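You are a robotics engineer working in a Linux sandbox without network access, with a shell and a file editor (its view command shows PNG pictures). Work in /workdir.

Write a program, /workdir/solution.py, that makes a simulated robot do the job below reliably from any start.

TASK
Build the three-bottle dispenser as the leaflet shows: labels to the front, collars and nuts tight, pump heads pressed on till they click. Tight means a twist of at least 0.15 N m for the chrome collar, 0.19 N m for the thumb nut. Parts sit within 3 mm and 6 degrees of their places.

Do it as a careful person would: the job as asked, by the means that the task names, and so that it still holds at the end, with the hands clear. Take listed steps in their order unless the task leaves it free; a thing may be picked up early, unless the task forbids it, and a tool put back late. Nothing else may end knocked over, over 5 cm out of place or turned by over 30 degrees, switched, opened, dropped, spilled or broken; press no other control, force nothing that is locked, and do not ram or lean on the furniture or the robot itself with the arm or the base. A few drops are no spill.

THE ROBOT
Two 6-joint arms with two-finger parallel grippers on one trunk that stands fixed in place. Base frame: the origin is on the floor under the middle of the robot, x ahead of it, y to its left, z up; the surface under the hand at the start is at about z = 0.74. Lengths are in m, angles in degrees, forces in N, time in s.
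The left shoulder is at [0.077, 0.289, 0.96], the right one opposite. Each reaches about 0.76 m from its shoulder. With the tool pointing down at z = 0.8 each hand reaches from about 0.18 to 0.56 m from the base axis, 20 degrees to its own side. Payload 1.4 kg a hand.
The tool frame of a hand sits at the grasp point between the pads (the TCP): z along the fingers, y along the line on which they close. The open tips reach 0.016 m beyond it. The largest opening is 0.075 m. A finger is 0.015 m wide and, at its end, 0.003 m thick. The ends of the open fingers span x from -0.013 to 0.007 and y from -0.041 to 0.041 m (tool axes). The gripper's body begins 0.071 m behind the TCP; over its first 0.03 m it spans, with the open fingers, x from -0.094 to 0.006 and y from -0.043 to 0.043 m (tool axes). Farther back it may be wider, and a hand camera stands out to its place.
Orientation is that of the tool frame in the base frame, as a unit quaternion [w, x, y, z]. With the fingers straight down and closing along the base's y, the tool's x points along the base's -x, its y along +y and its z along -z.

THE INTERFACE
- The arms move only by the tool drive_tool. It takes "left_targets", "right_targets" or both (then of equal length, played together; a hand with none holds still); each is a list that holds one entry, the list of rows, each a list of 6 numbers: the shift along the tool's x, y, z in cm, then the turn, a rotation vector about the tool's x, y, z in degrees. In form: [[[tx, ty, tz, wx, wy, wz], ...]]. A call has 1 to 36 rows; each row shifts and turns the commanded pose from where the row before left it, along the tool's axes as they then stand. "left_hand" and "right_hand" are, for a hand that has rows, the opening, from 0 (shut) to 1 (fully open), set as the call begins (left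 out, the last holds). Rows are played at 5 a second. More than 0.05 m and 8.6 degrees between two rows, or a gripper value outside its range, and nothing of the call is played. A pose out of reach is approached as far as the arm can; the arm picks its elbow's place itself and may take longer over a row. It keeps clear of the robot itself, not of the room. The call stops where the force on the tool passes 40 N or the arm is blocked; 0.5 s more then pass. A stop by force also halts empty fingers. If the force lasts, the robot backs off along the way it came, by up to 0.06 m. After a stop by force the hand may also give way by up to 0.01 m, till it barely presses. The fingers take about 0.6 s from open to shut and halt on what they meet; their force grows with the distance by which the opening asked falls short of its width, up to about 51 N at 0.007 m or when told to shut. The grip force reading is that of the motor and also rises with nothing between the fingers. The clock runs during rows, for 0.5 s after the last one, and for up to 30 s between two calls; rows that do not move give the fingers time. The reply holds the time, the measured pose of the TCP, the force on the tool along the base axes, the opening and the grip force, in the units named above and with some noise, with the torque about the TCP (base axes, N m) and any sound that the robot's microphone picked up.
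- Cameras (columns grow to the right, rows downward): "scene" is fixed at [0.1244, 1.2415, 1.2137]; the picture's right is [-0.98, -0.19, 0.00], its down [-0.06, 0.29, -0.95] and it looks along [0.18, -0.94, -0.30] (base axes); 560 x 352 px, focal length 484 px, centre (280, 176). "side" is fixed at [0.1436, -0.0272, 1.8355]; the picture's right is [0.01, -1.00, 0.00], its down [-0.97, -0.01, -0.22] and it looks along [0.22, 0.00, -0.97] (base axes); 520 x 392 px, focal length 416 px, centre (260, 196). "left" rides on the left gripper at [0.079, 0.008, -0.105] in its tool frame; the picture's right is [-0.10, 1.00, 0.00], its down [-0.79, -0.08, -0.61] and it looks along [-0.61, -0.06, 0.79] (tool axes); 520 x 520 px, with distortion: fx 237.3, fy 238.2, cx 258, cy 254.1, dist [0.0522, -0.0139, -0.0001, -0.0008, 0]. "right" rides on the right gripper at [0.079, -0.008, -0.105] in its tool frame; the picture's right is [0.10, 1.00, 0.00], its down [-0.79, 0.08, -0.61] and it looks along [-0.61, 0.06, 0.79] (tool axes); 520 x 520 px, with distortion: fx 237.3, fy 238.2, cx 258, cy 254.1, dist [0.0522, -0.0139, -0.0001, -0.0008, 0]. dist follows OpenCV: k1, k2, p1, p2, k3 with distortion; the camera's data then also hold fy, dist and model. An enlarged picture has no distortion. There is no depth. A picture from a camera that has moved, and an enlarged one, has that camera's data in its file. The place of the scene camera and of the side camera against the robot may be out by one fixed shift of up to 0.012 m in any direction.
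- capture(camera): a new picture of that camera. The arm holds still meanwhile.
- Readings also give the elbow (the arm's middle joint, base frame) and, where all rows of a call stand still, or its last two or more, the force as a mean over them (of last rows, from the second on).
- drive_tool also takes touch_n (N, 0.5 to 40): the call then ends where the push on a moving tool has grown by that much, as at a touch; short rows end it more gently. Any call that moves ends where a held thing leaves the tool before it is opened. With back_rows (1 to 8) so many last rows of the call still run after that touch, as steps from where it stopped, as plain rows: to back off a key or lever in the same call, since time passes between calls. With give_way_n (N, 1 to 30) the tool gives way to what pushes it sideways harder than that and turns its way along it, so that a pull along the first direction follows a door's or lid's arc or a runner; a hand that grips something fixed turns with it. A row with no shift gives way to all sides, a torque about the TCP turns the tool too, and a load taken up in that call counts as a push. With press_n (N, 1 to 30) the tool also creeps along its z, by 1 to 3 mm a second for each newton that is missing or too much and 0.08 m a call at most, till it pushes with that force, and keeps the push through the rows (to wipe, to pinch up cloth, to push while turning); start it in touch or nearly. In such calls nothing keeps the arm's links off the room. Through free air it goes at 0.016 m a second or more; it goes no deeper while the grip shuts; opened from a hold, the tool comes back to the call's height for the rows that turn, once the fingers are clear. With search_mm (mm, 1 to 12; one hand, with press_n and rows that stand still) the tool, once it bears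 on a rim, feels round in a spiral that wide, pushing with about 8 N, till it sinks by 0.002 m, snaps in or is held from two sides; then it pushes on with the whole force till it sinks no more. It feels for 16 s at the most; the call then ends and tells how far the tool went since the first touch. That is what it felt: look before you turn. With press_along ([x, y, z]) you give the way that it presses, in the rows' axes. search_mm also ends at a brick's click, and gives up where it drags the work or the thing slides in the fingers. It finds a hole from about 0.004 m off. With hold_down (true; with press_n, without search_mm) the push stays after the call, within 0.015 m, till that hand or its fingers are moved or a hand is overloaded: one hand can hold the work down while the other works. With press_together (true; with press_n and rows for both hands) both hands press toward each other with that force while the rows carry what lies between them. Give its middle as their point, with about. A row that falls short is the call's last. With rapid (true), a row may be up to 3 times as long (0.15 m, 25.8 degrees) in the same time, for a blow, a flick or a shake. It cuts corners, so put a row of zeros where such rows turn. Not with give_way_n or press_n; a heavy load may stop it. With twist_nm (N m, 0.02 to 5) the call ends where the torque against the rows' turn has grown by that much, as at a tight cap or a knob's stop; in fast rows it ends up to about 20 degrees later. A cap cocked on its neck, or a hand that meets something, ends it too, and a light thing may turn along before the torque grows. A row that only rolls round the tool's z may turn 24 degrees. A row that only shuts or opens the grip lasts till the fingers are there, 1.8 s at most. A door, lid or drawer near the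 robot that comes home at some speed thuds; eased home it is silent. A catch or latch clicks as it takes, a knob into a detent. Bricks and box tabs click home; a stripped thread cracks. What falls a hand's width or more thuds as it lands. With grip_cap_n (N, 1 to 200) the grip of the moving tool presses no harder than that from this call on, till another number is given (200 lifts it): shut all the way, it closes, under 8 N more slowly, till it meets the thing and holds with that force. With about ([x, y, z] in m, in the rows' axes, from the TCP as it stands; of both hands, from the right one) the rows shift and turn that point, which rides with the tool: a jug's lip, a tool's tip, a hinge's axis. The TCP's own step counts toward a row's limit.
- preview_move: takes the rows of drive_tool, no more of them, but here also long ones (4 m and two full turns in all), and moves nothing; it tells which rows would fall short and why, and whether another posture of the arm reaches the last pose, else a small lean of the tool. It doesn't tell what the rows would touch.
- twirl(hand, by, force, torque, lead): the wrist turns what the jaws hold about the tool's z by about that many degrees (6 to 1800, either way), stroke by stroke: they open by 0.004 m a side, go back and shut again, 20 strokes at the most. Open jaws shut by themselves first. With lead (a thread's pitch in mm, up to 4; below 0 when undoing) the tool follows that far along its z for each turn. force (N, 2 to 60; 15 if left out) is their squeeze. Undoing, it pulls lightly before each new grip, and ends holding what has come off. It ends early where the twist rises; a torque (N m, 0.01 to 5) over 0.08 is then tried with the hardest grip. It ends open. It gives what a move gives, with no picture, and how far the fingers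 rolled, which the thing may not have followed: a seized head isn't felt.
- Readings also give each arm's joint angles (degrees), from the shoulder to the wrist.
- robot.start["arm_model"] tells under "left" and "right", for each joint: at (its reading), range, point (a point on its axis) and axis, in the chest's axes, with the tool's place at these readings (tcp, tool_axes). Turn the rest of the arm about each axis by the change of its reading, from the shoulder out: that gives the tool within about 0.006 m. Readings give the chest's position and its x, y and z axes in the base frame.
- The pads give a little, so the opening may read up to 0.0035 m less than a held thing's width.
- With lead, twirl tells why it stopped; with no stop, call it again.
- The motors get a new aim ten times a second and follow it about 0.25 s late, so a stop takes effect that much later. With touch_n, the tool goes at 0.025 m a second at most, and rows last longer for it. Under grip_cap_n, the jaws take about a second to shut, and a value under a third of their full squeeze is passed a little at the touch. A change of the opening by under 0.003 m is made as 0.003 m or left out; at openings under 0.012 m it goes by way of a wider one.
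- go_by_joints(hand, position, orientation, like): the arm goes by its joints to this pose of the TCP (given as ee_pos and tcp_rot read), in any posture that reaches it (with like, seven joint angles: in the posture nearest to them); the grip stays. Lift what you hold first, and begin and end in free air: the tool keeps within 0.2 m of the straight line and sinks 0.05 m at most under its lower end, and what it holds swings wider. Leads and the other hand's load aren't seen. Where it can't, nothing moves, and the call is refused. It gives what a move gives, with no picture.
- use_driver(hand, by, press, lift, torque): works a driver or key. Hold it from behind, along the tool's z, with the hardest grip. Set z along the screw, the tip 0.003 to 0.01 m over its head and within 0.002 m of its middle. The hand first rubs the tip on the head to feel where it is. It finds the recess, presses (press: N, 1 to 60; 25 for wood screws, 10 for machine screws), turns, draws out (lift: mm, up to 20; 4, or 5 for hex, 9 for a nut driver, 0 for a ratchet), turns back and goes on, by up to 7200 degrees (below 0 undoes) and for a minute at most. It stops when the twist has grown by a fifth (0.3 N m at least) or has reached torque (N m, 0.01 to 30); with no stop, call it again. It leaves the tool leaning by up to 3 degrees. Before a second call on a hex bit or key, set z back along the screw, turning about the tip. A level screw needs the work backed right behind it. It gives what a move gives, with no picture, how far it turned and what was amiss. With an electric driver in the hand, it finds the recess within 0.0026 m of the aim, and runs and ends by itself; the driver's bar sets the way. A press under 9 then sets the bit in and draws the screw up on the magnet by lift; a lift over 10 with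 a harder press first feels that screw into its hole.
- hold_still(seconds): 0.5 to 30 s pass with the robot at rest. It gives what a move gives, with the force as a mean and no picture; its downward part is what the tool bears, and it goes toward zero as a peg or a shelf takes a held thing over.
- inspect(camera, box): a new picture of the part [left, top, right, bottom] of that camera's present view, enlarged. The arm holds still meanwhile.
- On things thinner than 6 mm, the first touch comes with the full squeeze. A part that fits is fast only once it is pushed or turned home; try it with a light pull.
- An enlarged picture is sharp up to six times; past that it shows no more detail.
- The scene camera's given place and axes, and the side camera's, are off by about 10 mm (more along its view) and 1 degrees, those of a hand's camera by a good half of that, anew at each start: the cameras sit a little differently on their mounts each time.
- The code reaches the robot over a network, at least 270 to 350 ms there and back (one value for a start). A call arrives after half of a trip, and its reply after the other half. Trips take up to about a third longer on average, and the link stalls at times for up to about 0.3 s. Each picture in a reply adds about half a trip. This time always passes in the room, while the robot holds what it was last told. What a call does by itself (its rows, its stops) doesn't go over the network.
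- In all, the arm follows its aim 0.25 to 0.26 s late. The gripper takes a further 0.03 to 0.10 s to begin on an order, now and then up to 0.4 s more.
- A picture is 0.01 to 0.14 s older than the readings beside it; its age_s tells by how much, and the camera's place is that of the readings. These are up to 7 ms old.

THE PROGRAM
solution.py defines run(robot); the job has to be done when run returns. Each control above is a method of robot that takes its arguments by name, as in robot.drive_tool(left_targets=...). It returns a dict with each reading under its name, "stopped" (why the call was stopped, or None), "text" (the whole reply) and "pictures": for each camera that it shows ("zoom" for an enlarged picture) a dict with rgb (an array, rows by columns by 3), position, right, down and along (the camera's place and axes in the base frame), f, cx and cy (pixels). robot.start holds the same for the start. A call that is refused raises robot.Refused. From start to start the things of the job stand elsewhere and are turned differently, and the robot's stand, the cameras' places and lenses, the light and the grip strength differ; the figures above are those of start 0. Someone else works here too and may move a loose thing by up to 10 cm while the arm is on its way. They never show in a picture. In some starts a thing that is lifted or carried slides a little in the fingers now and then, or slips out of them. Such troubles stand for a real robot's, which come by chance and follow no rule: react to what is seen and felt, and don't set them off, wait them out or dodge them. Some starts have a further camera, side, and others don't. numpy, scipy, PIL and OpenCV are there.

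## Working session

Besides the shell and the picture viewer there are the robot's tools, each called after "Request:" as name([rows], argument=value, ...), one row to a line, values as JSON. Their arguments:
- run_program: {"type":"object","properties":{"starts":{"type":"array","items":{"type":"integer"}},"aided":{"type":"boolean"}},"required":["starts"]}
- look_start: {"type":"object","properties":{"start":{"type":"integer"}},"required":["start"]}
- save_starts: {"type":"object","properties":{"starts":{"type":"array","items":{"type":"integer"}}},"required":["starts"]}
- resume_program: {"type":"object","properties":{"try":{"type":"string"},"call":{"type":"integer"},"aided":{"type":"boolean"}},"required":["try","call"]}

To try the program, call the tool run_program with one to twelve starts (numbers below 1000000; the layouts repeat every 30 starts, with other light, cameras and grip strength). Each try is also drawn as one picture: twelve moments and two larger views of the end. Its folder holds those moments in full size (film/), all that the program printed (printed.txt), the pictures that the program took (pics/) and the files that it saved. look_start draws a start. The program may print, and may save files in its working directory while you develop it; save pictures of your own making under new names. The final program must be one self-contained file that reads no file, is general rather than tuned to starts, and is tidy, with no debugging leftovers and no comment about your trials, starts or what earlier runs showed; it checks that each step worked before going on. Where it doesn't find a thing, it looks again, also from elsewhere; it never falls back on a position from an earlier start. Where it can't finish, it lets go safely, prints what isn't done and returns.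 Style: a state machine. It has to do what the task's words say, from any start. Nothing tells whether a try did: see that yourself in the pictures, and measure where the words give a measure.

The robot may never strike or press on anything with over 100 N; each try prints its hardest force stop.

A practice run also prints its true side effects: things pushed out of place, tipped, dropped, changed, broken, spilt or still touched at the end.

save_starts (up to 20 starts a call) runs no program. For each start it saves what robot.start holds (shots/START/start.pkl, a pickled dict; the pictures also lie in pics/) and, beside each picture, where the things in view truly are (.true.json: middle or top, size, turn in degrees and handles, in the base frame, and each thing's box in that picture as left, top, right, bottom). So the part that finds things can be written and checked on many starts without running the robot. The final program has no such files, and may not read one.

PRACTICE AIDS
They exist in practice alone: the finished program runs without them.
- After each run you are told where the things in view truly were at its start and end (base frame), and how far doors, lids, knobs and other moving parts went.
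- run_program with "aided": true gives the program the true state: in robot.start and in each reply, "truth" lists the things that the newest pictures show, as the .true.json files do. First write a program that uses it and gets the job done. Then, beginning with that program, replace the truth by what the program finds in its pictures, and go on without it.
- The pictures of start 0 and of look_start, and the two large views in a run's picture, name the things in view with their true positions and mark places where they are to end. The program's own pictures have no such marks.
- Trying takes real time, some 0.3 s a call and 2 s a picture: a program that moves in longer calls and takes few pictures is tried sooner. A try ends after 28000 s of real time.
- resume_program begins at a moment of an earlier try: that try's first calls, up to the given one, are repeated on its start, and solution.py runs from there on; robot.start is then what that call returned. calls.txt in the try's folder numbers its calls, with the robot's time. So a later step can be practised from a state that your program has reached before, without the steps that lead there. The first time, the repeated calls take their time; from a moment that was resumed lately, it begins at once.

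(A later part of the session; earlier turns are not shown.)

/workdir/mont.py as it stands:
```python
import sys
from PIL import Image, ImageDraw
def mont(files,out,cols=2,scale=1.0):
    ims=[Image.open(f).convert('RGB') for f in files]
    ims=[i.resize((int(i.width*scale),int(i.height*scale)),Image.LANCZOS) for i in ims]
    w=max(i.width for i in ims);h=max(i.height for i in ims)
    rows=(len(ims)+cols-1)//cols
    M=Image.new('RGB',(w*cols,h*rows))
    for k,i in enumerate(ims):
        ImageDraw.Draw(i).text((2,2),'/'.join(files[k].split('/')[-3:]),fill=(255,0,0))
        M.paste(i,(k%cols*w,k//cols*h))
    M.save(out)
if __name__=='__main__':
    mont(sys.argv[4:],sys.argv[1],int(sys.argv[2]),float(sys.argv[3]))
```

```bash
cd /workdir && cat src/80_job*
```

```text
# ------------------------------------------------------------------------- state machine

TIGHT = 0.4             # N m, well over what collars and nuts need and well under what they bear
MOST_TROUBLES = 20
MOST_TRIES = 7          # at any one job


class Job:
    """One part that is to go to one place along the stand."""

    def __init__(self, kind, along, colour=None):
        self.kind, self.along, self.colour = kind, along * MM, colour
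        self.thing, self.tries = None, 0        # the thing is set once the job is done

    def takes(self, thing):
        return thing.kind is self.kind and thing.colour == self.colour

    def __str__(self):
        return '%s at %d mm' % (self.kind.name, round(self.along / MM))


def leaflet(colours):
    """The jobs in their order, for pockets with tags of these colours."""
    steps = ((PUMP, POCKETS), (COLLAR, POCKETS), (PLATE, [0]), (NUT, POSTS), (HEAD, POCKETS))
    return ([Job(BOTTLE, along, colour) for along, colour in zip(POCKETS, colours)]
            + [Job(kind, along) for kind, places in steps for along in places])


class Builder(Bench):
    """Each state is a method that does one step, checks it and returns the next state's name.
    A step that goes wrong raises Trouble, which leads to recover."""

    def __init__(self, robot):
        super().__init__(robot)
        self.robot, self.state, self.troubles = robot, 'find_stand', 0
        self.jobs, self.job, self.plan = leaflet(HUES), None, None
        self.calibrated = []            # the arms that are
        self.lost = None                # where the part that went missing was last known to be
        self.strokes = 0                # how many more the part that is being screwed may take

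    def advance(self):
        try:
            self.state = getattr(self, self.state)()
        except (Trouble, self.robot.Refused) as trouble:
            print('%s: %s' % (self.state, trouble))
            self.troubles += 1
            if self.state in ('give_up', 'finish'):
                self.state = 'finish' if self.state == 'give_up' else None
            else:
                self.state = 'recover' if self.troubles < MOST_TROUBLES else 'give_up'

    def open_jobs(self):
        return [job for job in self.jobs if not job.thing]

    def missing(self):
        """The kinds of which too few loose parts are known."""
        jobs = self.open_jobs()
        return {job.kind for job in jobs if sum(map(job.takes, self.loose))
                < sum(other.kind is job.kind and other.colour == job.colour for other in jobs)}

    def seat(self, job):
        return self.stand.pose @ pose((0, job.along, job.kind.seat))

    def aim(self, height):
        """The tool's pose that holds the part at this height over its goal."""
        return lifted(self.plan.goal, height) @ inverse(self.held)

    # Getting to know the table

    def find_stand(self):
        """Finds the stand with the camera of an arm that is not calibrated yet."""
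        self.use(next(arm for arm in self.arms if arm not in self.calibrated))
        fit, colours = self.look_for_stand()
        if self.stand is None:
            self.stand = Thing(STAND, upright((*fit.pose[:2, 3], TABLE), yaw_of(fit.pose)))
            self.furniture += [self.stand, Thing(EASEL, self.stand.pose)]
            self.jobs = leaflet(colours)
        centre = pose(self.stand.pose[:3, 3])
        trial = self.arm.calibration.moved_to(self.arm.joints)
        trial.learn(trial.slopes(centre[:3, 3]),
                    twist_of(inverse(centre) @ fit.pose @ inverse(self.stand.pose) @ centre),
                    np.diag(np.repeat([2 * MM, 0.5 * DEG], 3) ** -2))
        self.arm.calibration = trial
        return 'calibrate'

    def calibrate(self):
        """Sights the stand from many postures, and the fingertips against it."""
        arm, views, sightings = self.arm, [], 0
        window = arm.window(carry(arm.tool, FINGERTIP + [(0, -0.05, 0), (0, 0.05, 0)]))
        for seed in range(3):
            for _ in self.tour(carry(self.stand.pose, UP * 0.03), 7, seed=seed):
                sightings += self.sight_stand()
                views.append(arm.look(window=window))
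            if sightings >= 6 and arm.calibration.learn_fingertips(views, arm.opening):
                self.calibrated.append(arm)
                return 'find_stand' if len(self.calibrated) < len(self.arms) else 'survey'
        raise Trouble('the %s arm could not be calibrated' % arm.side)

    def tiles(self, shift=0.0):
        return [carry(self.stand.pose, (x, y + shift, 0))
                for y in (-0.4, -0.2, 0, 0.2, 0.4) for x in (-0.11, 0.08)]

    def survey(self):
        """Looks over the whole table, tile by tile."""
        left, right = (carry(arm.calibration.seat(arm.calibration.values), SHOULDERS[arm.side])
                       for arm in self.arms)
        self.deck.pose = (upright((left + right) / 2, np.arctan2(*(left - right)[1::-1]) - np.pi / 2)
                          @ pose(-(SHOULDERS['left'] + SHOULDERS['right']) / 2))
        for centre in self.tiles():
            self.use(self.arms[int(centre[1] < 0)])
            for _ in self.tour(centre, 1, reach=0.32, pitch=20):
                self.look_over(centre, KINDS)
        return 'search'

    def search(self):
        """Looks for parts that are missing: near where one was lost, then anywhere."""
        lost, self.lost = self.lost, None
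        near = [] if lost is None else [np.r_[lost[:2, 3], TABLE]]
        rounds = near + self.tiles(0.1) + self.tiles(-0.1)
        for centre in sorted(rounds, key=lambda centre: np.linalg.norm(centre - rounds[0])):
            if not self.missing():
                break
            self.use(self.arms[int(centre[1] < 0)])
            for _ in self.tour(centre, 3 if centre is rounds[0] else 2, reach=0.3, pitch=25):
                self.look_over(centre, {job.kind for job in self.open_jobs()})
                if not self.missing():
                    break
        if not any(thing.shape is RACK for thing in self.furniture):
            self.furniture = [thing for thing in self.furniture if thing.shape is not UNSEEN] + [
                Thing(RACK, thing.pose) for thing in self.loose if thing.kind is PUMP]
        return 'choose'

    def choose(self):
        """Takes up the next job, and plans which hand is to bring which part, and how."""
        self.plan = None
        if not self.open_jobs():
            return 'finish'
        job = self.job = self.open_jobs()[0]
        seat, choice = self.seat(job), list(filter(job.takes, self.loose))
        if not choice or job.tries >= MOST_TRIES:
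            return 'give_up'
        if not choice[0].label_known:
            return 'read_label'
        job.tries += 1
        choice = [thing for thing in choice if distance(thing.pose, seat) < 0.02] or choice
        off = carry(inverse(seat), choice[0].pose[:3, 3])
        if job.kind.slack and np.hypot(*off[:2]) < 3 * MM and off[2] < job.kind.slack + 2 * MM:
            plans = plan_in_place(self.arms, choice[0], seat, self.things(choice[0]))
        else:
            plans = plan_transfer(self.arms, choice, seat, self.stand, self.things())
        plan = min(plans, key=lambda plan: plan.cost)
        if plan.cost >= 100:
            raise Trouble('there is no way to bring the %s' % job)
        self.plan = plan
        return 'approach'

    def read_label(self):
        """Looks at a bottle's sides until the label is seen, or three bare ones."""
        bottle = next(filter(self.job.takes, self.loose))
        self.use(self.arms[int(bottle.pose[1, 3] < 0)])
        bodies, votes, tried = self.bodies(bottle), np.zeros(4), np.zeros(4)
        tools = lookouts(self.arm, carry(bottle.pose, UP * 0.05), self.things(), 0.24, 45)

        def prospect(tool):
            eye = carry(tool, EYE)
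            return sum(np.clip(facing(face, eye) - 0.35, 0, 0.25) / (1 + tries) ** 2
                       * (1 - hidden(eye, carry(face, LABEL[::7]), bodies).mean())
                       for face, vote, tries in zip(faces(bottle.pose), votes, tried) if not vote)

        while tools and tried.sum() < 12:
            tools.sort(key=prospect)
            self.travel(tools.pop(), FULL_OPENING)
            view = self.arm.look(bottle.corners())
            shown = [facing(face, view.pose[:3, 3]) for face in faces(bottle.pose)]
            probe = part(BOTTLE, faces(bottle.pose)[np.argmin(shown)])
            tried += np.array(shown) >= min(max(shown), 0.35)
            self.loose.remove(bottle)
            seen = self.measure(view, probe, 3, 3, 3)
            self.loose.append(bottle)
            if not seen:
                break
            bottle.pose = faces(probe.pose)[-np.argmin(shown)]
            votes += [label_shows(view, face, bottle.colour, bodies) for face in faces(bottle.pose)]
            if np.sum(votes > 0) == 1 or np.sum(votes < 0) == 3:
                bottle.pose, bottle.label_known = faces(bottle.pose)[votes.argmax()], True
                return 'choose'
        self.loose.remove(bottle)
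        self.lost = bottle.pose
        raise Trouble('the label of the %s bottle was not found' % bottle.colour)

    # Fetching a part

    def approach(self):
        thing = self.plan.thing
        self.use(self.plan.arm)
        self.travel(lifted(self.plan.grasp(), HOVER), thing.kind.width + SPARE)
        if not self.measure(self.arm.look(thing.corners()), thing, 3, 3, 4):
            raise Trouble('the %s is not where it was' % thing.kind.name)
        return 'grip'

    def grip(self):
        plan, thing, arm = self.plan, self.plan.thing, self.arm
        arm.arrive(plan.grasp(), HOVER + RISE)
        self.measure(arm.look(thing.corners()), thing, 1.5, 1, 2)
        if np.linalg.norm(arm.tool[:3, 3] - plan.grasp()[:3, 3]) > 1.5 * MM:
            arm.arrive(plan.grasp(), HOVER)
        arm.grip(0)
        if not arm.holds(thing.kind):
            raise Trouble('the fingers missed the %s' % thing.kind.name)
        held = inverse(arm.tool) @ thing.pose
        self.load, self.held = thing, pose((0, -carry(held, UP * thing.kind.floor)[1], 0)) @ held
        plan.origin = thing.pose
        return 'insert' if plan.in_place else 'lift'

    def lift(self):
        self.arm.move(lifted(self.arm.tool, self.load.kind.draw), stride=0.008)
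        self.check_load()
        return 'bring'

    def bring(self):
        """Takes the part over its goal, with a stop short of it if it may hide the stand."""
        plan = self.plan
        if plan.seated and (self.load.kind is PLATE or plan.setbacks):
            self.travel(pose(-0.085 * self.stand.pose[:3, 0]) @ self.aim(plan.drop + 0.008))
            plan.sighted = self.sight_stand()
            self.check_load()
        self.travel(self.aim(plan.drop + 0.008))
        return 'align'

    def align(self):
        """Lines the part up over its goal, and over the part that it goes onto."""
        plan, load, job = self.plan, self.load, self.job
        below = next((other for other in self.jobs if plan.seated and other.along == job.along
                      and other.kind is {PUMP: BOTTLE, COLLAR: PUMP, HEAD: PUMP}.get(job.kind)), None)
        for _ in range(5):
            if plan.seated and load.kind is not PLATE:
                plan.sighted |= self.sight_stand()
            if plan.seated and not plan.sighted:
                raise Trouble('the stand is not where it was')
            view = self.check_load(carry(plan.goal, UP * (plan.drop - 0.021)))
            if below:
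                below.thing.pose = self.seat(below)
                self.measure(view, below.thing, 1, 0.3, 1)
                plan.goal = pose((*(below.thing.pose - plan.goal)[:2, 3], 0)) @ plan.goal
            miss = twist_of(inverse(plan.goal) @ load.pose)
            loose = 1 if plan.seated or load.kind.foot else 5
            if np.hypot(*miss[:2]) < loose * 0.8 * MM and np.abs(miss[3:]).max() < loose * DEG:
                break
            self.arm.arrive(self.aim(plan.drop + 0.004))
        return 'insert'

    # Fitting it

    def insert(self):
        """Lowers the part until it rests. If it catches on the way, the hand feels for the hole."""
        arm, plan, load = self.arm, self.plan, self.load
        rest = plan.goal[2, 3] + plan.slack
        self.follow_load()
        for _ in range(6):
            before = load.pose[2, 3]
            arm.press(4, 2 + max(before - rest, 0) / 0.014)
            self.check_load()
            if load.pose[2, 3] < rest + (1.8 if plan.seated else 3) * MM:
                return ('release' if not plan.slack else 'click' if load.kind is HEAD else 'unhand')
            if load.pose[2, 3] > before - 1 * MM:
                arm.press(8, 1, search_mm=4)
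                self.follow_load()
        raise Trouble('the %s does not go down' % load.kind.name)

    def unhand(self):
        """From here on the part is on its thread, and the hand only turns it."""
        plan, kind = self.plan, self.job.kind
        plan.pitch, plan.middle = leans(kind)[plan.row][0], self.arm.azimuth
        plan.first, plan.last = sweep(self.arm, kind, plan.goal, plan.middle, plan.pitch,
                                      self.things(plan.thing))
        plan.thing.pose = lifted(plan.goal, plan.thing.pose[2, 3] - plan.goal[2, 3])
        self.strokes = int(1.3 * SCREWED[kind] * 2 * np.pi / (plan.first - plan.last)) + 5
        self.load = None
        return 'screw'

    def swing(self, end, sink=0.0):
        """The postures that take the hand round the part's axis, to this azimuth."""
        arm, plan = self.arm, self.plan
        start = plan.middle + wrap(arm.azimuth - plan.middle)
        place = lifted(plan.goal, plan.thing.pose[2, 3] - plan.goal[2, 3] - sink)
        return [arm.posture(grasp(plan.thing.kind, place, azimuth, plan.pitch))
                for azimuth in np.linspace(start, end, int(abs(end - start) / SWING) + 2)]

    def swing_back(self):
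        """Opens the fingers, turns them back, and sees how far down the part is."""
        arm, thing = self.arm, self.plan.thing
        arm.follow([arm.aim] * 2 + self.swing(self.plan.first), thing.kind.width + 0.012, rest=1)
        self.measure(arm.look(thing.corners()), thing, 2, 2)
        thing.pose = lifted(self.plan.goal, thing.pose[2, 3] - self.plan.goal[2, 3])

    def screw(self):
        """One stroke, which ends early when the twist rises."""
        arm, kind = self.arm, self.job.kind
        self.strokes -= 1
        if self.strokes < 0:
            raise Trouble('the %s does not get tight' % kind.name)
        stopped = arm.follow([arm.aim] * 4 + self.swing(self.plan.last, 1.5 * MM), 0, rest=0,
                             grip_cap_n=32, twist_nm=0.2)
        if not arm.holds(kind):
            raise Trouble('the fingers came off the %s' % kind.name)
        self.swing_back()
        return 'tighten' if stopped else 'screw'

    def tighten(self):
        """Turns on by small steps with the hardest grip, reading the twist at rest after each."""
        arm, plan = self.arm, self.plan
        azimuth = plan.first - 12 * DEG
        arm.follow(self.swing(azimuth))
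        idle = arm.torque[2]
        arm.grip(0)
        for azimuth in np.arange(azimuth, plan.last, -5 * DEG)[1:15]:
            arm.follow(self.swing(azimuth)[-1:])
            if arm.holds(self.job.kind) and arm.torque[2] - idle > TIGHT:
                return 'release'
        self.swing_back()
        return 'screw'

    def click(self):
        """Presses a head harder and harder until it snaps on."""
        arm, plan = self.arm, self.plan
        miss = wrap(yaw_of(self.load.pose) - yaw_of(plan.goal))
        if abs(miss) > 2 * DEG:
            arm.move(about(self.load.pose[:3, 3], -UP * miss) @ arm.tool)
        for force in (20, 26, 30):
            arm.press(force, 2.5)
            snapped = 'snap' in arm.heard
            self.check_load()
            if snapped or self.load.pose[2, 3] < plan.goal[2, 3] + 1 * MM:
                break
        arm.press(1, 2)
        return 'release'

    def release(self):
        self.let_go(self.plan.thing.kind.width)
        return 'verify'

    def verify(self):
        """Looks whether the part sits where it should, if need be from other sides."""
        plan, thing = self.plan, self.plan.thing
        for _ in itertools.chain([None], self.tour(thing.corners().mean(0), 2, reach=0.22)):
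            thing.pose = plan.goal
            sighted = not plan.seated or self.sight_stand()
            view = self.arm.look(thing.corners())
            if not self.measure(view, thing, 1.5, 2, 2, 0.5):
                continue
            if not plan.seated:
                return 'choose'
            miss = twist_of(inverse(self.seat(self.job)) @ thing.pose)
            bare = thing.kind is BOTTLE and label_shows(
                view, thing.pose, thing.colour, self.bodies(thing)) < 0
            if (sighted and not bare and np.hypot(*miss[:2]) < 2.8 * MM and abs(miss[2]) < 2.2 * MM
                    and abs(miss[5]) * thing.kind.keyed < 4 * DEG):
                self.loose.remove(thing)
                self.built.append(thing)
                self.job.thing, thing.pose = thing, self.seat(self.job)
                return 'choose'
        raise Trouble('the %s does not sit right' % thing.kind.name)

    # When something went wrong

    def recover(self):
        """With the part still in hand, tries again or puts it back. Else looks for it anew."""
        arm, plan = self.arm, self.plan
        arm.aim = arm.joints
        if self.load and arm.holds(self.load.kind) and not plan.in_place and plan.setbacks < 3:
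            plan.setbacks += 1
            self.follow_load()
            arm.move(lifted(arm.tool, max(plan.goal[2, 3] + plan.drop - self.load.pose[2, 3], 0) + 0.01))
            if plan.setbacks > 1:
                plan.goal, plan.seated = plan.origin, False
            return 'bring'
        self.let_go(plan.thing.kind.width if plan else FULL_OPENING)
        if plan:
            self.plan, self.lost = None, plan.thing.pose
            self.loose.remove(plan.thing)
        if len(self.calibrated) < len(self.arms):
            return 'find_stand'
        return 'check_stand' if self.job else 'survey'

    def check_stand(self):
        """Follows the stand if it was moved, and looks whether the part is on its seat."""
        job, seat = self.job, self.seat(self.job)
        self.use(min(self.arms, key=lambda arm: distance(seat, pose(SHOULDERS[arm.side]))))
        for _ in self.tour(carry(seat, UP * 0.01), 3, reach=0.25):
            if self.sight_stand():
                break
        else:
            found = self.look_for_stand()[0].pose
            move = upright((*found[:2, 3], TABLE), yaw_of(found)) @ inverse(self.stand.pose)
            for thing in [self.stand, *self.built]:
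                thing.pose = move @ thing.pose
            return 'search'
        if self.lost is not None and distance(self.lost, seat) < 0.05:
            thing = part(job.kind, lifted(seat, job.kind.slack), job.colour)
            if self.measure(self.arm.look(thing.corners()), thing, 2, 5, 5, 2):
                thing.merit = np.inf
                self.loose.append(thing)
        return 'search'

    def give_up(self):
        """Sets down what the hand may hold, where it is."""
        if self.load:
            self.follow_load()
            self.arm.press(3, 2 + (self.load.pose[2, 3] - TABLE) / 0.012)
            self.let_go(self.load.kind.width)
        return 'finish'

    def finish(self):
        print('Not done: ' + ', '.join(map(str, self.open_jobs())) if self.open_jobs()
              else 'The dispenser is built.')
        for arm in sorted(self.arms, key=lambda arm: arm is not self.arm):
            self.park(arm)
        return None


def run(robot):
    builder = Builder(robot)
    while builder.state:
        builder.advance()
```

```bash
cd /workdir && cat dev/hook.py dev/exp.py dev/truth.py dev/lib.py dev/sum.py dev/t12.py dev/t17.py
```

```text
# ============================== DEV HOOK ==============================
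import pickle,io,os,sys,time,traceback,json
np.set_printoptions(precision=1,suppress=True,linewidth=200)
exec(open('/workdir/dev/truth.py').read())
U6=np.r_[[MM]*3,[DEG]*3]
class Dev: n=0;pic=0;t=0;truth=[];builder=None;last=None;logf=None;tag='';quiet=False
def log(*a):
    if Dev.logf is None: Dev.logf=open('dev.log','w')
    print(*a,file=Dev.logf,flush=True)
class Spy:
    def __init__(s,robot): s.r=robot;s.start=robot.start;s.Refused=robot.Refused;s.note(robot.start)
    def note(s,r):
        Dev.t=r.get('time',Dev.t)
        if 'truth' in r: Dev.truth=r['truth']
    def __getattr__(s,name):
        def call(**kw):
            r=getattr(s.r,name)(**kw);Dev.n+=1;s.note(r)
            if 'left_ee_pos' in r:
                Dev.last=r
                h=kw.get('hand') or ('left' if 'left_targets' in kw else 'right')
                rows=np.array(kw.get(h+'_targets',[[[0]*6]])[0])
                extra=' '.join('%s=%.3g'%(k.split('_')[0] if 'hand' not in k else 'open',v) for k,v in kw.items() if 'targets' not in k and isinstance(v,(int,float)))
                new={k:v for k,v in r.items() if k not in('stopped','time','text','pictures','truth','chest position','chest axes') and not k.startswith(('left','right','stopped'))}
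                odd=[l for l in r['text'].split('\n') if l.split(':')[0] not in r and l.strip()]
                log(' #%d %.0fs %s n%d'%(Dev.n,Dev.t,h[0],len(rows)),rows[:,:3].sum(0)*10,extra,'F',np.array(r.get(h+'_mean force',r[h+'_force'])),'T',r[h+'_wrist_torque'],'w%.1f f%.0f'%(r[h+'_gripper_width']*1e3,r[h+'_finger_force']),(r['stopped'] or '').split(';')[0].replace(' (%s hand)'%h,'')[8:],new or '',' / '.join(odd)[:300])
            return r
        return call
def shape_name(sh):
    for k in KMAP.values():
        if k.shape is sh: return k.name
    return next(k for k,v in globals().items() if v is sh)
def overlay(v,fits=(),sc=1):
    im=cv2.resize(v.rgb,None,fx=sc,fy=sc,interpolation=cv2.INTER_CUBIC)
    for f in fits:
        if f.quality>0:
            for u,m in zip(v.project(carry(f.pose,f.local)),f.matched):
                if abs(u).max()<5000: cv2.circle(im,tuple(np.round(((u+.5)*sc-.5)*16).astype(int)),14,(0,255,255) if m else (255,0,0),-1,cv2.LINE_AA,4)
    return im
_view=View.__init__
def _v(s,p): _view(s,p);s.n=Dev.n;s.fits=[]
View.__init__=_v
_look=Arm.look
def _l(s,*a,**k):
    v=_look(s,*a,**k);os.makedirs('v',exist_ok=True);cv2.imwrite('v/%04d.png'%v.n,v.rgb[...,::-1]);dumpview(v);return v
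Arm.look=_l
def dumpview(v):
    pickle.dump(dict(pose=v.pose,focal=v.focal,centre=v.centre,dist=v.dist,tool=v.hand[0][0] if v.hand else None,opening=np.linalg.norm(v.hand[1][0][:3,3]-v.hand[2][0][:3,3]) if v.hand else 0,truth=Dev.truth,state=Dev.tag,
        fits=[dict(shape=shape_name(f.shape),guess=f.guess,spread=f.spread,pivot=f.pivot,pose=f.pose,quality=f.quality,others=[(T,next((shape_name(t.shape) for t in Dev.builder.things() if t.shape.solids is s),None)) for T,s in f.others]) for f in v.fits]),open('v/%04d.pkl'%v.n,'wb'))
def versus_truth(name,T):
    c=[(np.linalg.norm(true_pose(t)[:3,3]-T[:3,3]),i) for i,t in enumerate(Dev.truth) if (kind_of(t['name']) or Dev).__dict__.get('name')==name]
    if not c or min(c)[0]>.03: return ''
    t=Dev.truth[min(c)[1]];P=true_pose(t)
    return 'vs truth %s yaw %.0f (tilt %s)'%((T[:3,3]-P[:3,3])/MM,wrap(yaw_of(T)-yaw_of(P))/DEG if name in('bottle','head','plate') else 0,t['tilt'])
_fit=Fit.__init__
def _f(s,view,*a,**k):
    _fit(s,view,*a,**k)
    if Dev.quiet: return
    view.fits.append(s);name=shape_name(s.shape);st=Dev.builder.stand
    log('  v%d %s q%.2f n%d sh%.2f d'%(view.n,name,s.quality,s.count,s.share),getattr(s,'twist',np.zeros(6))/U6,'at',carry(inverse(st.pose),s.pose[:3,3])/MM if st else '','tilt%.1f yaw%.1f'%(tilt_of(s.pose)/DEG,yaw_of(s.pose)/DEG),versus_truth(name,s.pose))
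    os.makedirs('v',exist_ok=True);cv2.imwrite('v/%04d.jpg'%view.n,overlay(view,view.fits)[...,::-1]);dumpview(view)
Fit.__init__=_f
_tips=Calibration.learn_fingertips
def _t(s,v,o):
    ok=_tips(s,v,o);log('  tips',ok,carry(inverse(step(s.values[s.MOUNT]))@inverse(s.mount),FINGERTIP)/MM);return ok
Calibration.learn_fingertips=_t
class P(pickle.Pickler):
    def persistent_id(s,o):
        if isinstance(o,Spy): return 'robot'
        if isinstance(o,Shape): return 'shape:'+shape_name(o)
        if isinstance(o,View): return 'view:'+('left' if o is Dev.builder.arms[0].lens else 'right' if o is Dev.builder.arms[1].lens else '')
        if isinstance(o,Kind): return 'g:'+o.name.upper()
        if isinstance(o,type) and globals().get(o.__name__) is o and o.__module__==Builder.__module__: return 'g:'+o.__name__
def restore(f,robot,n):
    st=pickle.load(open(os.path.dirname(f)+'/start.pkl','rb'))
    class Un(pickle.Unpickler):
        def persistent_load(s,i):
            if i=='robot':return robot
            k,v=i.split(':')
            if k=='view':return View(st[v]) if v else None
            if k=='shape':return globals()[v] if v.isupper() else globals()[v.upper()].shape
            return globals()[v]
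    return Un(open(f,'rb')).load(),st
_spot=spot_parts
def spot_parts(view,*a):
    Dev.quiet=True
    try: r=_spot(view,*a)
    finally: Dev.quiet=False
    log('  v%d found'%view.n,[(t.kind.name,t.colour or '',round(t.merit),(t.pose[:2,3]/MM).round().tolist()) for t in r]);return r
_print=print
def print(*a,**k):
    if 'file' in k or 'calls' in a: _print(*a,**k)
    if 'file' not in k: log('!!',*a)
def run(robot):
    robot=Spy(robot);os.makedirs('s',exist_ok=True)
    if RESUME:
        b,st=restore('/workdir/runs/%s/s/%04d.pkl'%RESUME,robot,RESUME[1]);Dev.n=RESUME[1]
    else: b=Builder(robot);st={h:robot.start['pictures'][h] for h in SHOULDERS}
    pickle.dump(st,open('s/start.pkl','wb'));Dev.builder=b;t0=time.time()
    try:
        while b.state:
            with open('s/%04d.pkl'%Dev.n,'wb') as f:P(f).dump(b)
            j=b.job;Dev.tag=str(b.state)
            log('== %s @%d %.0fs real%.0f'%(b.state,Dev.n,Dev.t,time.time()-t0),*((j.kind.name,round(j.along*1e3)) if j else ()),*(('%s pitch/roll %s az%.0f'%(b.plan.arm.side,np.array(leans(j.kind)[b.plan.row])/DEG,AZIMUTHS[b.plan.column]/DEG),'seat' if b.plan.seated else 'STOPOVER','cost%.1f'%b.plan.cost) if b.state=='approach' else ()))
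            if experiment(b): break
            b.advance()
    except Exception: log(traceback.format_exc());print(traceback.format_exc()[-600:])
    print('calls',Dev.n,'time',Dev.t,'real %.0f'%(time.time()-t0))
def experiment(b): return Dev.t>2200
Builder.unhand=lambda s:'release'
Builder.click=lambda s:'release'
def x_done(s,thing):
    if thing in s.loose: s.loose.remove(thing)
    s.built.append(thing);s.job.thing=thing;thing.pose=lifted(s.seat(s.job),thing.kind.slack);return 'choose'
_verify=Builder.verify
def x_verify(s):
    if s.plan.seated and s.plan.slack: s.sight_stand();return x_done(s,s.plan.thing)
    return _verify(s)
Builder.verify=x_verify
_recover=Builder.recover
def x_recover(s):
    if s.load and not s.arm.holds(s.load.kind):
        s.follow_load();thing=s.load;at=thing.pose[:3,3].copy();s.let_go(thing.kind.width);s.loose.remove(thing);seen={}
        log('!! SLIP at',(carry(inverse(s.stand.pose),at)/MM).round(),'from',(carry(inverse(s.stand.pose),s.plan.origin[:3,3])/MM).round())
        for _ in s.tour(np.r_[at[:2],TABLE],3,reach=.28,pitch=25):
            Dev.tag='dropped';s.arm.look(np.r_[at[:2],TABLE]+circle_points(.13,.02))
            for t in Dev.truth:
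                if kind_of(t['name']) is thing.kind and all(np.linalg.norm(np.array(t['centre'][:2])-o.pose[:2,3])>.025 for o in s.loose+s.built if o.kind is thing.kind): seen=t
        log('!! LANDED',seen and (seen['name'],seen['centre'],seen['foot_top_z'],'tilt',seen['tilt'],'moved %.0f'%(np.linalg.norm(np.array(seen['centre'][:2])-at[:2])/MM)))
        if seen and seen['tilt']<10 and seen['foot_top_z'][0]<TABLE+thing.kind.foot+.003: s.plan,s.lost=None,thing.pose;return 'check_stand'
        if seen: s.furniture.append(Thing(thing.shape,upright((*seen['centre'][:2],TABLE))))
        s.jobs=[j for j in s.jobs if j is not s.job and not(j.along==s.job.along and j.thing is None and j.kind in(PUMP,COLLAR,HEAD) and s.job.kind in(BOTTLE,PUMP))];s.plan=None
        return 'choose'
    return _recover(s)
Builder.recover=x_recover
KMAP={'bottle':BOTTLE,'white pump':PUMP,'collar':COLLAR,'plate':PLATE,'nut':NUT,'head':HEAD}
def kind_of(n): return next((k for w,k in KMAP.items() if n.endswith(w)),None)
def true_colour(n): return 'green' if 'shampoo' in n else 'orange' if 'body' in n else 'blue' if 'soap' in n else None
def true_pose(t):
    T=upright((*t['centre'][:2],t['foot_top_z'][0]),(t['yaw']+90)*DEG)@pose((.0095*('head' in t['name']),0,0))
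    if 'plate' in t['name'] and abs(yaw_of(T))>2: T=T@upright((0,0,0),np.pi)
    return T
def layout(n):
    import glob,json
    out=[]
    for f in sorted(glob.glob(f'/workdir/shots/{n%30}/pics/*.true.json')):
        for t in json.load(open(f))['things']:
            if not any(o['name']==t['name'] and o['centre']==t['centre'] for o in out): out.append(t)
    return out
import glob,pickle,sys,json
for _f in sorted(glob.glob('/workdir/src/*.py')): exec(compile(open(_f).read(),_f,'exec'))
np.set_printoptions(precision=2,suppress=True,linewidth=170)
def overlay(v,fits=(),sc=1,pts=None):
    im=cv2.resize(v.rgb,None,fx=sc,fy=sc,interpolation=cv2.INTER_CUBIC)
    def dot(u,c):
        if abs(u).max()<5000: cv2.circle(im,tuple(np.round(((u+.5)*sc-.5)*16).astype(int)),16,c,-1,cv2.LINE_AA,4)
    for f in fits:
        if f.quality>0:
            for u,m in zip(v.project(carry(f.pose,f.local)),f.matched): dot(u,(0,255,255) if m else (255,0,0))
    if pts is not None:
        for u in v.project(pts): dot(u,(255,0,255))
    return im
def save(f,ims,cols):
    h=max(i.shape[0] for i in ims);w=max(i.shape[1] for i in ims);M=np.zeros((h*((len(ims)+cols-1)//cols),w*cols,3),np.uint8)
    for k,i in enumerate(ims): M[k//cols*h:k//cols*h+i.shape[0],k%cols*w:k%cols*w+i.shape[1]]=i
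    cv2.imwrite(f,M[...,::-1])
def load_view(run,n):
    d=pickle.load(open('/workdir/runs/%s/v/%04d.pkl'%(run,n),'rb'));P=d['pose']
    v=View(dict(right=P[:3,0],down=P[:3,1],along=P[:3,2],position=P[:3,3],f=d['focal'][0],fy=d['focal'][1],cx=d['centre'][0]+.5,cy=d['centre'][1]+.5,dist=d['dist'],rgb=cv2.imread('/workdir/runs/%s/v/%04d.png'%(run,n))[...,::-1]))
    v.hand=hand_solids(d['tool'],d['opening']) if d['tool'] is not None else [];v.d=d;v.n=n
    return v
exec(open('/workdir/dev/truth.py').read())
import sys,re
for run in sys.argv[1:]:
    L=open('/workdir/runs/%s/dev.log'%run).read().split('\n');out=[];cur=None;state=''
    for l in L:
        if l.startswith('=='):
            w=l.split();state=w[1]
            if state=='approach': cur=[' '.join(w[2:3]+w[5:7]+[w[7][0]])+' '+''.join(w[9:11]).split('.')[0][1:]+(' STOP' if 'STOPOVER' in l else '')];out.append(cur)
            elif state in('tighten',) and cur: cur.append('T')
            elif state=='screw' and cur: cur.append('.')
            elif state=='verify' and cur: cur.append(' V')
            elif state in('align','insert','click') and cur: cur.append(' '+state[0])
        elif l.startswith('!!') and 'calls' not in l: cur=None;out.append(['   '+l[:140]])
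        elif cur and l.startswith(' #'):
            if state=='align': cur.append('+')
            if state in('insert','click'): cur.append('S' if 'search=' in l else '*' if 'snap' in l else 'p')
            if state=='tighten': cur.append("'")
        elif cur and l.startswith('  v'):
            w=l.split()
            if w[2].startswith('q') and float(w[2][1:])<=.6: cur.append('(%s?%s)'%(w[1][:2],w[2][2:]))
            elif state=='verify' and w[1]!='STAND': cur.append(' '+re.search(r'd \[(.*?)\]',l).group(1).replace('  ',' ').strip().replace(' ',','))
    print('##',run);print('\n'.join(''.join(c) for c in out))
exec(open('/workdir/dev/lib.py').read())
import os
def views(run,tag):
    out=[]
    for f in sorted(glob.glob('/workdir/runs/%s/v/*.pkl'%run)):
        if pickle.load(open(f,'rb'))['state']==tag: out.append(load_view(run,int(os.path.basename(f)[:4])))
    return out
def run_truth(run):
    out=[]
    for f in sorted(glob.glob('/workdir/runs/%s/v/*.pkl'%run))[::-1]:
        for t in pickle.load(open(f,'rb'))['truth']:
            if not any(o['name']==t['name'] and np.linalg.norm(np.subtract(o['centre'],t['centre']))<.004 for o in out): out.append(t)
    return out
if __name__=='__main__':
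    ims=[]
    for n in sys.argv[2].split(','):
        ims+=[cv2.resize(v.rgb,None,fx=float(sys.argv[4]),fy=float(sys.argv[4]),interpolation=cv2.INTER_AREA) for v in views('019_start'+n,sys.argv[1])]
    save('/workdir/pics/m.png',ims,int(sys.argv[3]))
exec(open('/workdir/dev/t12.py').read().split("if __name__")[0])
import time,collections
V=collections.Counter()
for n in (2,5,6,7,8,9,10,11):
    L=[t for t in run_truth('019_start%d'%n)];S=true_pose([t for t in L if 'stand' in t['name']][0]);t0=time.time()
    tg=[carry(S,(x,y,0)) for y in (-.4,-.2,0,.2,.4) for x in (-.11,.08)];found=[];vs=views('019_start%d'%n,'tile')
    fur=[Thing(STAND,S),Thing(EASEL,S),Thing(DECK,np.eye(4))];B=[(t.pose,t.shape.solids) for t in fur if t.shape is not EASEL]
    for v,c in zip(vs,tg):
        for th in spot_parts(v,c,KINDS,B):
            th.n=v.n
            if all(f.gap(carry(th.pose,th.kind.points))>0 for f in fur): found.append(th)
    out=[];fp=[]
    for th in apart(found):
        d,i=min((np.linalg.norm(true_pose(t)[:2,3]-th.pose[:2,3]),i) for i,t in enumerate(L) if kind_of(t['name']) is th.kind)
        m=4 if th.kind is BOTTLE else 1;dy=wrap((yaw_of(th.pose)-yaw_of(true_pose(L[i])))*m)/m/DEG*th.kind.keyed
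        if d<.008:
            out.append((th.kind.name[0:2],round(th.merit),round(d/MM),abs(round(dy))))
            if th.kind is BOTTLE:
                for v in vs:
                    for F in faces(th.pose):
                        r=label_shows(v,F,th.colour,B+[(o.pose,o.shape.solids) for o in apart(found) if o is not th]);is_=abs(wrap(yaw_of(F)-yaw_of(true_pose(L[i]))))<.5
                        V[(bool(is_),r)]+=1
                        if r and (r>0)!=is_: print('  WRONG',n,v.n,th.colour,is_,colour_at(v,carry(F,LABEL)),facing(F,v.pose[:3,3]))
        else: fp.append((th.kind.name,th.n,round(th.merit),(carry(inverse(S),th.pose[:3,3])[:2]/MM).round()))
    print(n,len(out),'%.0fs'%(time.time()-t0),' '.join('%s%d/%d/%d'%o for o in out),'\n   FP',fp)
print(V)
```

```bash
cd /workdir && echo 'def experiment(b): return Dev.t>4500' > dev/exp_full.py && cp dev/exp.py dev/exp_noscrew.py && cp dev/exp_full.py dev/exp.py && grep -n "plate" runs/022_start9/dev.log | grep "==" | head -30; awk '/== choose .* collar -62/{f=1} f' runs/022_start9/dev.log | awk '/== approach .* plate/{f=1} f' | head -60 | cut -c1-220
```

```text
436:== approach @321 751s real882 plate 0 left pitch/roll [10.  0.] az-90 seat cost5.0
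441:== grip @325 769s real894 plate 0
446:== lift @329 778s real903 plate 0
449:== bring @331 780s real908 plate 0
454:== align @335 794s real931 plate 0
456:== recover @335 794s real931 plate 0
458:== bring @336 796s real933 plate 0
463:== align @340 806s real952 plate 0
465:== recover @340 806s real952 plate 0
467:== bring @341 808s real955 plate 0
469:== align @342 815s real967 plate 0
480:== insert @352 831s real995 plate 0
483:== release @354 836s real1004 plate 0
486:== verify @356 841s real1009 plate 0
488:== choose @357 841s real1010 plate 0
489:== approach @357 841s real1010 plate 0 left pitch/roll [10.  0.] az-90 seat cost5.0
492:== grip @359 845s real1013 plate 0
497:== lift @363 854s real1022 plate 0
500:== bring @365 857s real1026 plate 0
505:== align @369 870s real1049 plate 0
507:== recover @369 870s real1049 plate 0
509:== bring @370 872s real1051 plate 0
514:== align @374 882s real1068 plate 0
516:== recover @374 882s real1068 plate 0
518:== bring @375 884s real1070 plate 0
520:== align @376 891s real1083 plate 0
524:== insert @379 894s real1090 plate 0
527:== release @381 900s real1100 plate 0
530:== verify @383 904s real1103 plate 0
532:== choose @384 904s real1104 plate 0
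== approach @321 751s real882 plate 0 left pitch/roll [10.  0.] az-90 seat cost5.0
 #322 760s r n36 [ 436.7 -503.2 -161.7] open=1 F [ 0.8 -0.2  0.7] T [0.03, -0.01, -0.01] w74.9 f0   
 #323 762s r n2 [0. 0. 0.] open=1 F [ 0.8 -1.2  0.6] T [0.01, 0.0, 0.05] w74.9 f0   
 #324 769s l n29 [-172.3   80.1  197.5] open=0.853 F [-0.1  0.   0.7] T [0.0, 0.02, 0.01] w63.6 f0   
  v325 plate q0.86 n196 sh0.84 d [ 2.3 -0.2  0.   0.   0.   0.1] at [111.9 300.9  13.1] tilt0.0 yaw-1.9 vs truth [12.3  6.6  1.1] yaw -2 (tilt 0)
== grip @325 769s real894 plate 0
 #326 772s l n11 [ 2.5  2.6 28.6]  F [ 0.1 -0.1  0.9] T [0.0, 0.03, 0.02] w63.6 f0   
  v327 plate q0.85 n193 sh0.84 d [ 0.4 -1.5  0.2  0.   0.  -0.3] at [112.3 299.4  13.3] tilt0.0 yaw-2.2 vs truth [12.6  5.1  1.3] yaw -2 (tilt 0)
 #328 776s l n11 [ 1.  -2.3 -0.7]  F [-0.6 -0.2  0.7] T [0.0, 0.0, 0.02] w63.6 f0   
 #329 778s l n5 [0. 0. 0.] grip=200 open=0 F [-0.5  0.1  1.8] T [-0.08, 0.08, -0.07] w49.0 f60   
== lift @329 778s real903 plate 0
 #330 780s l n6 [ -4.9   0.  -28.8]  F [ 0.2  0.1 -2. ] T [0.05, 0.0, -0.01] w49.0 f59   
  v331 plate q0.84 n179 sh0.79 d [-0.1  0.4 -0.5 -0.1  0.  -0.2] at [111.4 300.3  38.8] tilt0.2 yaw-2.2 vs truth [12.7  6.   2.8] yaw -2 (tilt 0)
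== bring @331 780s real908 plate 0
 #332 788s l n30 [-314.6 -180.9  -54.3]  F [-0.1 -0.  -0.4] T [0.03, 0.0, 0.02] w49.0 f61   
  v333 STAND q0.79 n27 sh0.08 d [-0.6  0.2 -0.2  0.1  0.  -0.1] at [-0.6  0.2 -0.2] tilt0.1 yaw-2.1 
  v334 plate q0.87 n187 sh0.79 d [ 0.  -0.5 -0.1  0.1  0.  -0. ] at [-86.2   1.4 143.4] tilt0.3 yaw-1.5 vs truth [ 0.1 12.9  2.4] yaw -3 (tilt 1)
 #335 794s l n17 [ 0.2 85.8  0.8]  F [-0.1 -0.  -0.2] T [0.06, 0.0, 0.01] w49.0 f60   
== align @335 794s real931 plate 0
!! align: the stand is not where it was
== recover @335 794s real931 plate 0
 #336 796s l n3 [-1.6  0.  -9.8]  F [-0.7  0.3 -1.6] T [0.0, -0.02, 0.02] w49.0 f60   
== bring @336 796s real933 plate 0
 #337 800s l n17 [ -0.5 -84.5  11.9]  F [-0.3 -0.  -0.5] T [0.03, 0.02, -0.05] w49.0 f60   
  v338 STAND q0.82 n27 sh0.07 d [-0.4  0.3 -0.2  0.1  0.  -0.1] at [-0.5  0.3 -0.2] tilt0.1 yaw-2.0 
  v339 plate q0.88 n189 sh0.79 d [-0.  -0.1 -0.1  0.  -0.1  0. ] at [-84.4  -1.1 140.5] tilt0.4 yaw-1.9 vs truth [-0.1 13.4  2.5] yaw -2 (tilt 1)
 #340 806s l n17 [ 2.8 83.9 -2.9]  F [-0.5  0.3 -0.2] T [-0.01, 0.01, 0.01] w49.0 f60   
== align @340 806s real952 plate 0
!! align: the stand is not where it was
== recover @340 806s real952 plate 0
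 #341 808s l n3 [-1.6  0.  -9.8]  F [-0.3  0.1 -1.9] T [0.0, 0.0, -0.02] w49.0 f60   
== bring @341 808s real955 plate 0
 #342 815s l n31 [308.5  88.   56.7]  F [-0.4 -0.3 -0.6] T [0.01, 0.03, 0.04] w49.0 f60   
== align @342 815s real967 plate 0
  v343 plate q0.86 n184 sh0.79 d [-0.1  0.1 -0.2 -0.1  0.2  0.1] at [113.9 295.8  47.7] tilt0.4 yaw-2.2 vs truth [12.1  5.4  1.7] yaw -2 (tilt 0)
 #344 818s l n8 [ 3.  -2.1  0.1]  F [-0.1 -0.2 -0.4] T [0.03, 0.01, 0.01] w49.0 f60   
  v345 plate q0.88 n189 sh0.80 d [-0.  -0.2 -0.1  0.  -0.   0. ] at [112.7 297.3  47.3] tilt0.1 yaw-2.0 vs truth [11.9  5.   1.3] yaw -2 (tilt 0)
 #346 822s l n8 [ 1.6 -0.6 -0.2]  F [ 0.3 -0.1 -0.3] T [0.02, 0.03, 0.03] w49.0 f60   
  v347 plate q0.88 n188 sh0.79 d [ 0.   0.1  0.   0.   0.1 -0. ] at [112.5 301.7  47.3] tilt0.2 yaw-2.0 vs truth [11.8  5.4  1.3] yaw -2 (tilt 0)
 #348 825s l n8 [-2.7 -0.5  0.6]  F [ 0.1 -0.  -0.2] T [0.01, 0.03, -0.02] w49.0 f60   
  v349 plate q0.87 n188 sh0.80 d [-0.  -0.1 -0.   0.   0.   0. ] at [112.  297.6  48.2] tilt0.0 yaw-2.0 vs truth [12.2  5.3  1.2] yaw -2 (tilt 0)
 #350 828s l n8 [ 1.4 -0.   0.8]  F [-0.8 -0.2 -0.4] T [0.04, 0.0, 0.01] w49.0 f60   
  v351 plate q0.87 n187 sh0.80 d [-0.  -0.  -0.   0.  -0.1 -0. ] at [110.3 298.9  46.9] tilt0.2 yaw-2.2 vs truth [12.6  5.7  1.9] yaw -2 (tilt 1)
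 #352 831s l n8 [ 0.3  1.8 -0.5]  F [-0.5 -0.  -0.5] T [0.04, -0.01, 0.01] w49.0 f60   
== insert @352 831s real995 plate 0
 #353 836s l n21 [0. 0. 0.] press=4 F [-0.2 -0.2  0. ] T [-0.07, 0.08, -0.01] w49.0 f59   
  v354 plate q0.86 n184 sh0.79 d [ 0.2  0.7  0.6 -0.  -0.1 -0. ] at [112.8 298.8  13.2] tilt0.3 yaw-2.3 vs truth [13.1  5.5  1.2] yaw -2 (tilt 0)
== release @354 836s real1004 plate 0
 #355 839s l n2 [0. 0. 0.] grip=200 open=0.8 F [0.3 0.3 0.8] T [-0.01, 0.05, 0.02] w60.0 f0   
 #356 841s l n7 [ -6.9   0.3 -39.9]  F [ 0.4  0.3 -0.9] T [0.01, -0.02, 0.02] w60.0 f0   
== verify @356 841s real1009 plate 0
  v357 plate q0.86 n194 sh0.84 d [ 0.6 -1.1  1.  -0.1  0.  -0.2] at [112.9 298.3  14.3] tilt0.1 yaw-2.3 vs truth [12.2  5.   2.3] yaw -2 (tilt 0)
== choose @357 841s real1010 plate 0
== approach @357 841s real1010 plate 0 left pitch/roll [10.  0.] az-90 seat cost5.0
 #358 845s l n8 [ 1.2 -0.5 13.7] open=0.853 F [-0.1 -0.2  0.6] T [-0.01, 0.03, 0.02] w64.0 f0   
  v359 plate q0.87 n196 sh0.83 d [-0.3  1.2 -1.1  0.   0.   0.1] at [112.6 299.5  13.2] tilt0.1 yaw-2.2 vs truth [11.9  6.2  1.2] yaw -2 (tilt 0)
== grip @359 845s real1013 plate 0
 #360 849s l n11 [ 4.5 -0.6 24.9]  F [-0.6 -0.   0.7] T [0.04, 0.07, -0.04] w64.0 f0   
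  v361 plate q0.86 n193 sh0.83 d [ 0.3  0.2  0.   0.   0.  -0. ] at [113.  299.8  13.2] tilt0.1 yaw-2.2 vs truth [12.3  6.5  1.2] yaw -2 (tilt 0)
 #362 852s l n11 [1.1 0.2 0.3]  F [-0.8  0.2  0.6] T [0.02, 0.01, 0.02] w64.0 f0   
```

```bash
cd /workdir && for s in 5 6 7 8 9 10 11 12 13; do r=022; [ $s = 5 ] && r=021; echo start $s; awk '/== bring .* plate/{f=1} /== align/{f=0} f' runs/${r}_start$s/dev.log | grep STAND | head -2 | cut -c1-130; grep "== approach.*plate" runs/${r}_start$s/dev.log | head -1; done; python3 mont.py pics/m.png 3 0.8 runs/022_start9/v/0333.jpg runs/022_start9/v/0334.jpg runs/022_start9/v/0325.jpg
```

```text
start 5
  v402 STAND q0.75 n161 sh0.48 d [-0.7 -0.3 -0.2 -0.1  0.1  0.1] at [-0.7 -0.3 -0.2] tilt0.1 yaw-1.3 
== approach @391 1026s real1631 plate 0 left pitch/roll [10.  0.] az-90 seat cost5.7
start 6
  v172 STAND q0.94 n29 sh0.07 d [-0.6 -0.2 -0.1  0.1  0.  -0.1] at [-0.6 -0.2 -0.1] tilt0.1 yaw0.7 
  v180 STAND q0.58 n216 sh0.83 d [-0.5 -0.3 -0.2 -0.   0.1  0.2] at [-0.5 -0.3 -0.2] tilt0.1 yaw1.1 
== approach @159 419s real417 plate 0 left pitch/roll [0. 5.] az-90 seat cost1.3
start 7
  v317 STAND q0.87 n68 sh0.17 d [-0.7  0.1 -0.5  0.   0.1  0.1] at [-0.7  0.1 -0.5] tilt0.1 yaw0.8 
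== approach @307 663s real816 plate 0 left pitch/roll [10.  5.] az-90 seat cost5.5
start 8
  v283 STAND q1.00 n14 sh0.03 d [-0.8 -0.1 -0.4  0.   0.1 -0. ] at [-0.8 -0.1 -0.4] tilt0.1 yaw2.2 
  v288 STAND q1.00 n14 sh0.03 d [-0.6 -0.1 -0.3  0.   0.1 -0. ] at [-0.6 -0.1 -0.3] tilt0.1 yaw2.2 
== approach @272 624s real754 plate 0 left pitch/roll [10.  5.] az-90 seat cost1.6
start 9
  v333 STAND q0.79 n27 sh0.08 d [-0.6  0.2 -0.2  0.1  0.  -0.1] at [-0.6  0.2 -0.2] tilt0.1 yaw-2.1 
  v338 STAND q0.82 n27 sh0.07 d [-0.4  0.3 -0.2  0.1  0.  -0.1] at [-0.5  0.3 -0.2] tilt0.1 yaw-2.0 
== approach @321 751s real882 plate 0 left pitch/roll [10.  0.] az-90 seat cost5.0
start 10
  v326 STAND q0.00 n0 sh0.00 d [0. 0. 0. 0. 0. 0.] at [0. 0. 0.] tilt0.0 yaw1.9 
  v331 STAND q0.00 n0 sh0.00 d [0. 0. 0. 0. 0. 0.] at [0. 0. 0.] tilt0.0 yaw1.9 
== approach @315 740s real1040 plate 0 left pitch/roll [10.  5.] az-90 seat cost6.6
start 11
  v329 STAND q0.00 n0 sh0.00 d [0. 0. 0. 0. 0. 0.] at [-0.1  0.1 -0.1] tilt0.0 yaw1.1 
  v334 STAND q0.00 n0 sh0.00 d [0. 0. 0. 0. 0. 0.] at [0. 0. 0.] tilt0.0 yaw1.1 
== approach @318 739s real1104 plate 0 left pitch/roll [10.  5.] az-90 seat cost5.9
start 12
  v272 STAND q0.71 n72 sh0.23 d [-1.1 -0.1 -0.4 -0.   0.2  0.1] at [-1.1 -0.1 -0.4] tilt0.2 yaw-0.5 
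== approach @262 643s real798 plate 0 left pitch/roll [10.  0.] az-90 seat cost4.9
start 13
  v309 STAND q0.77 n175 sh0.50 d [-0.5 -1.5  0.1 -0.2  0.1 -0. ] at [-0.5 -1.5  0.1] tilt0.2 yaw-0.9 
== approach @299 731s real904 plate 0 left pitch/roll [10.  0.] az-90 seat cost5.0
```

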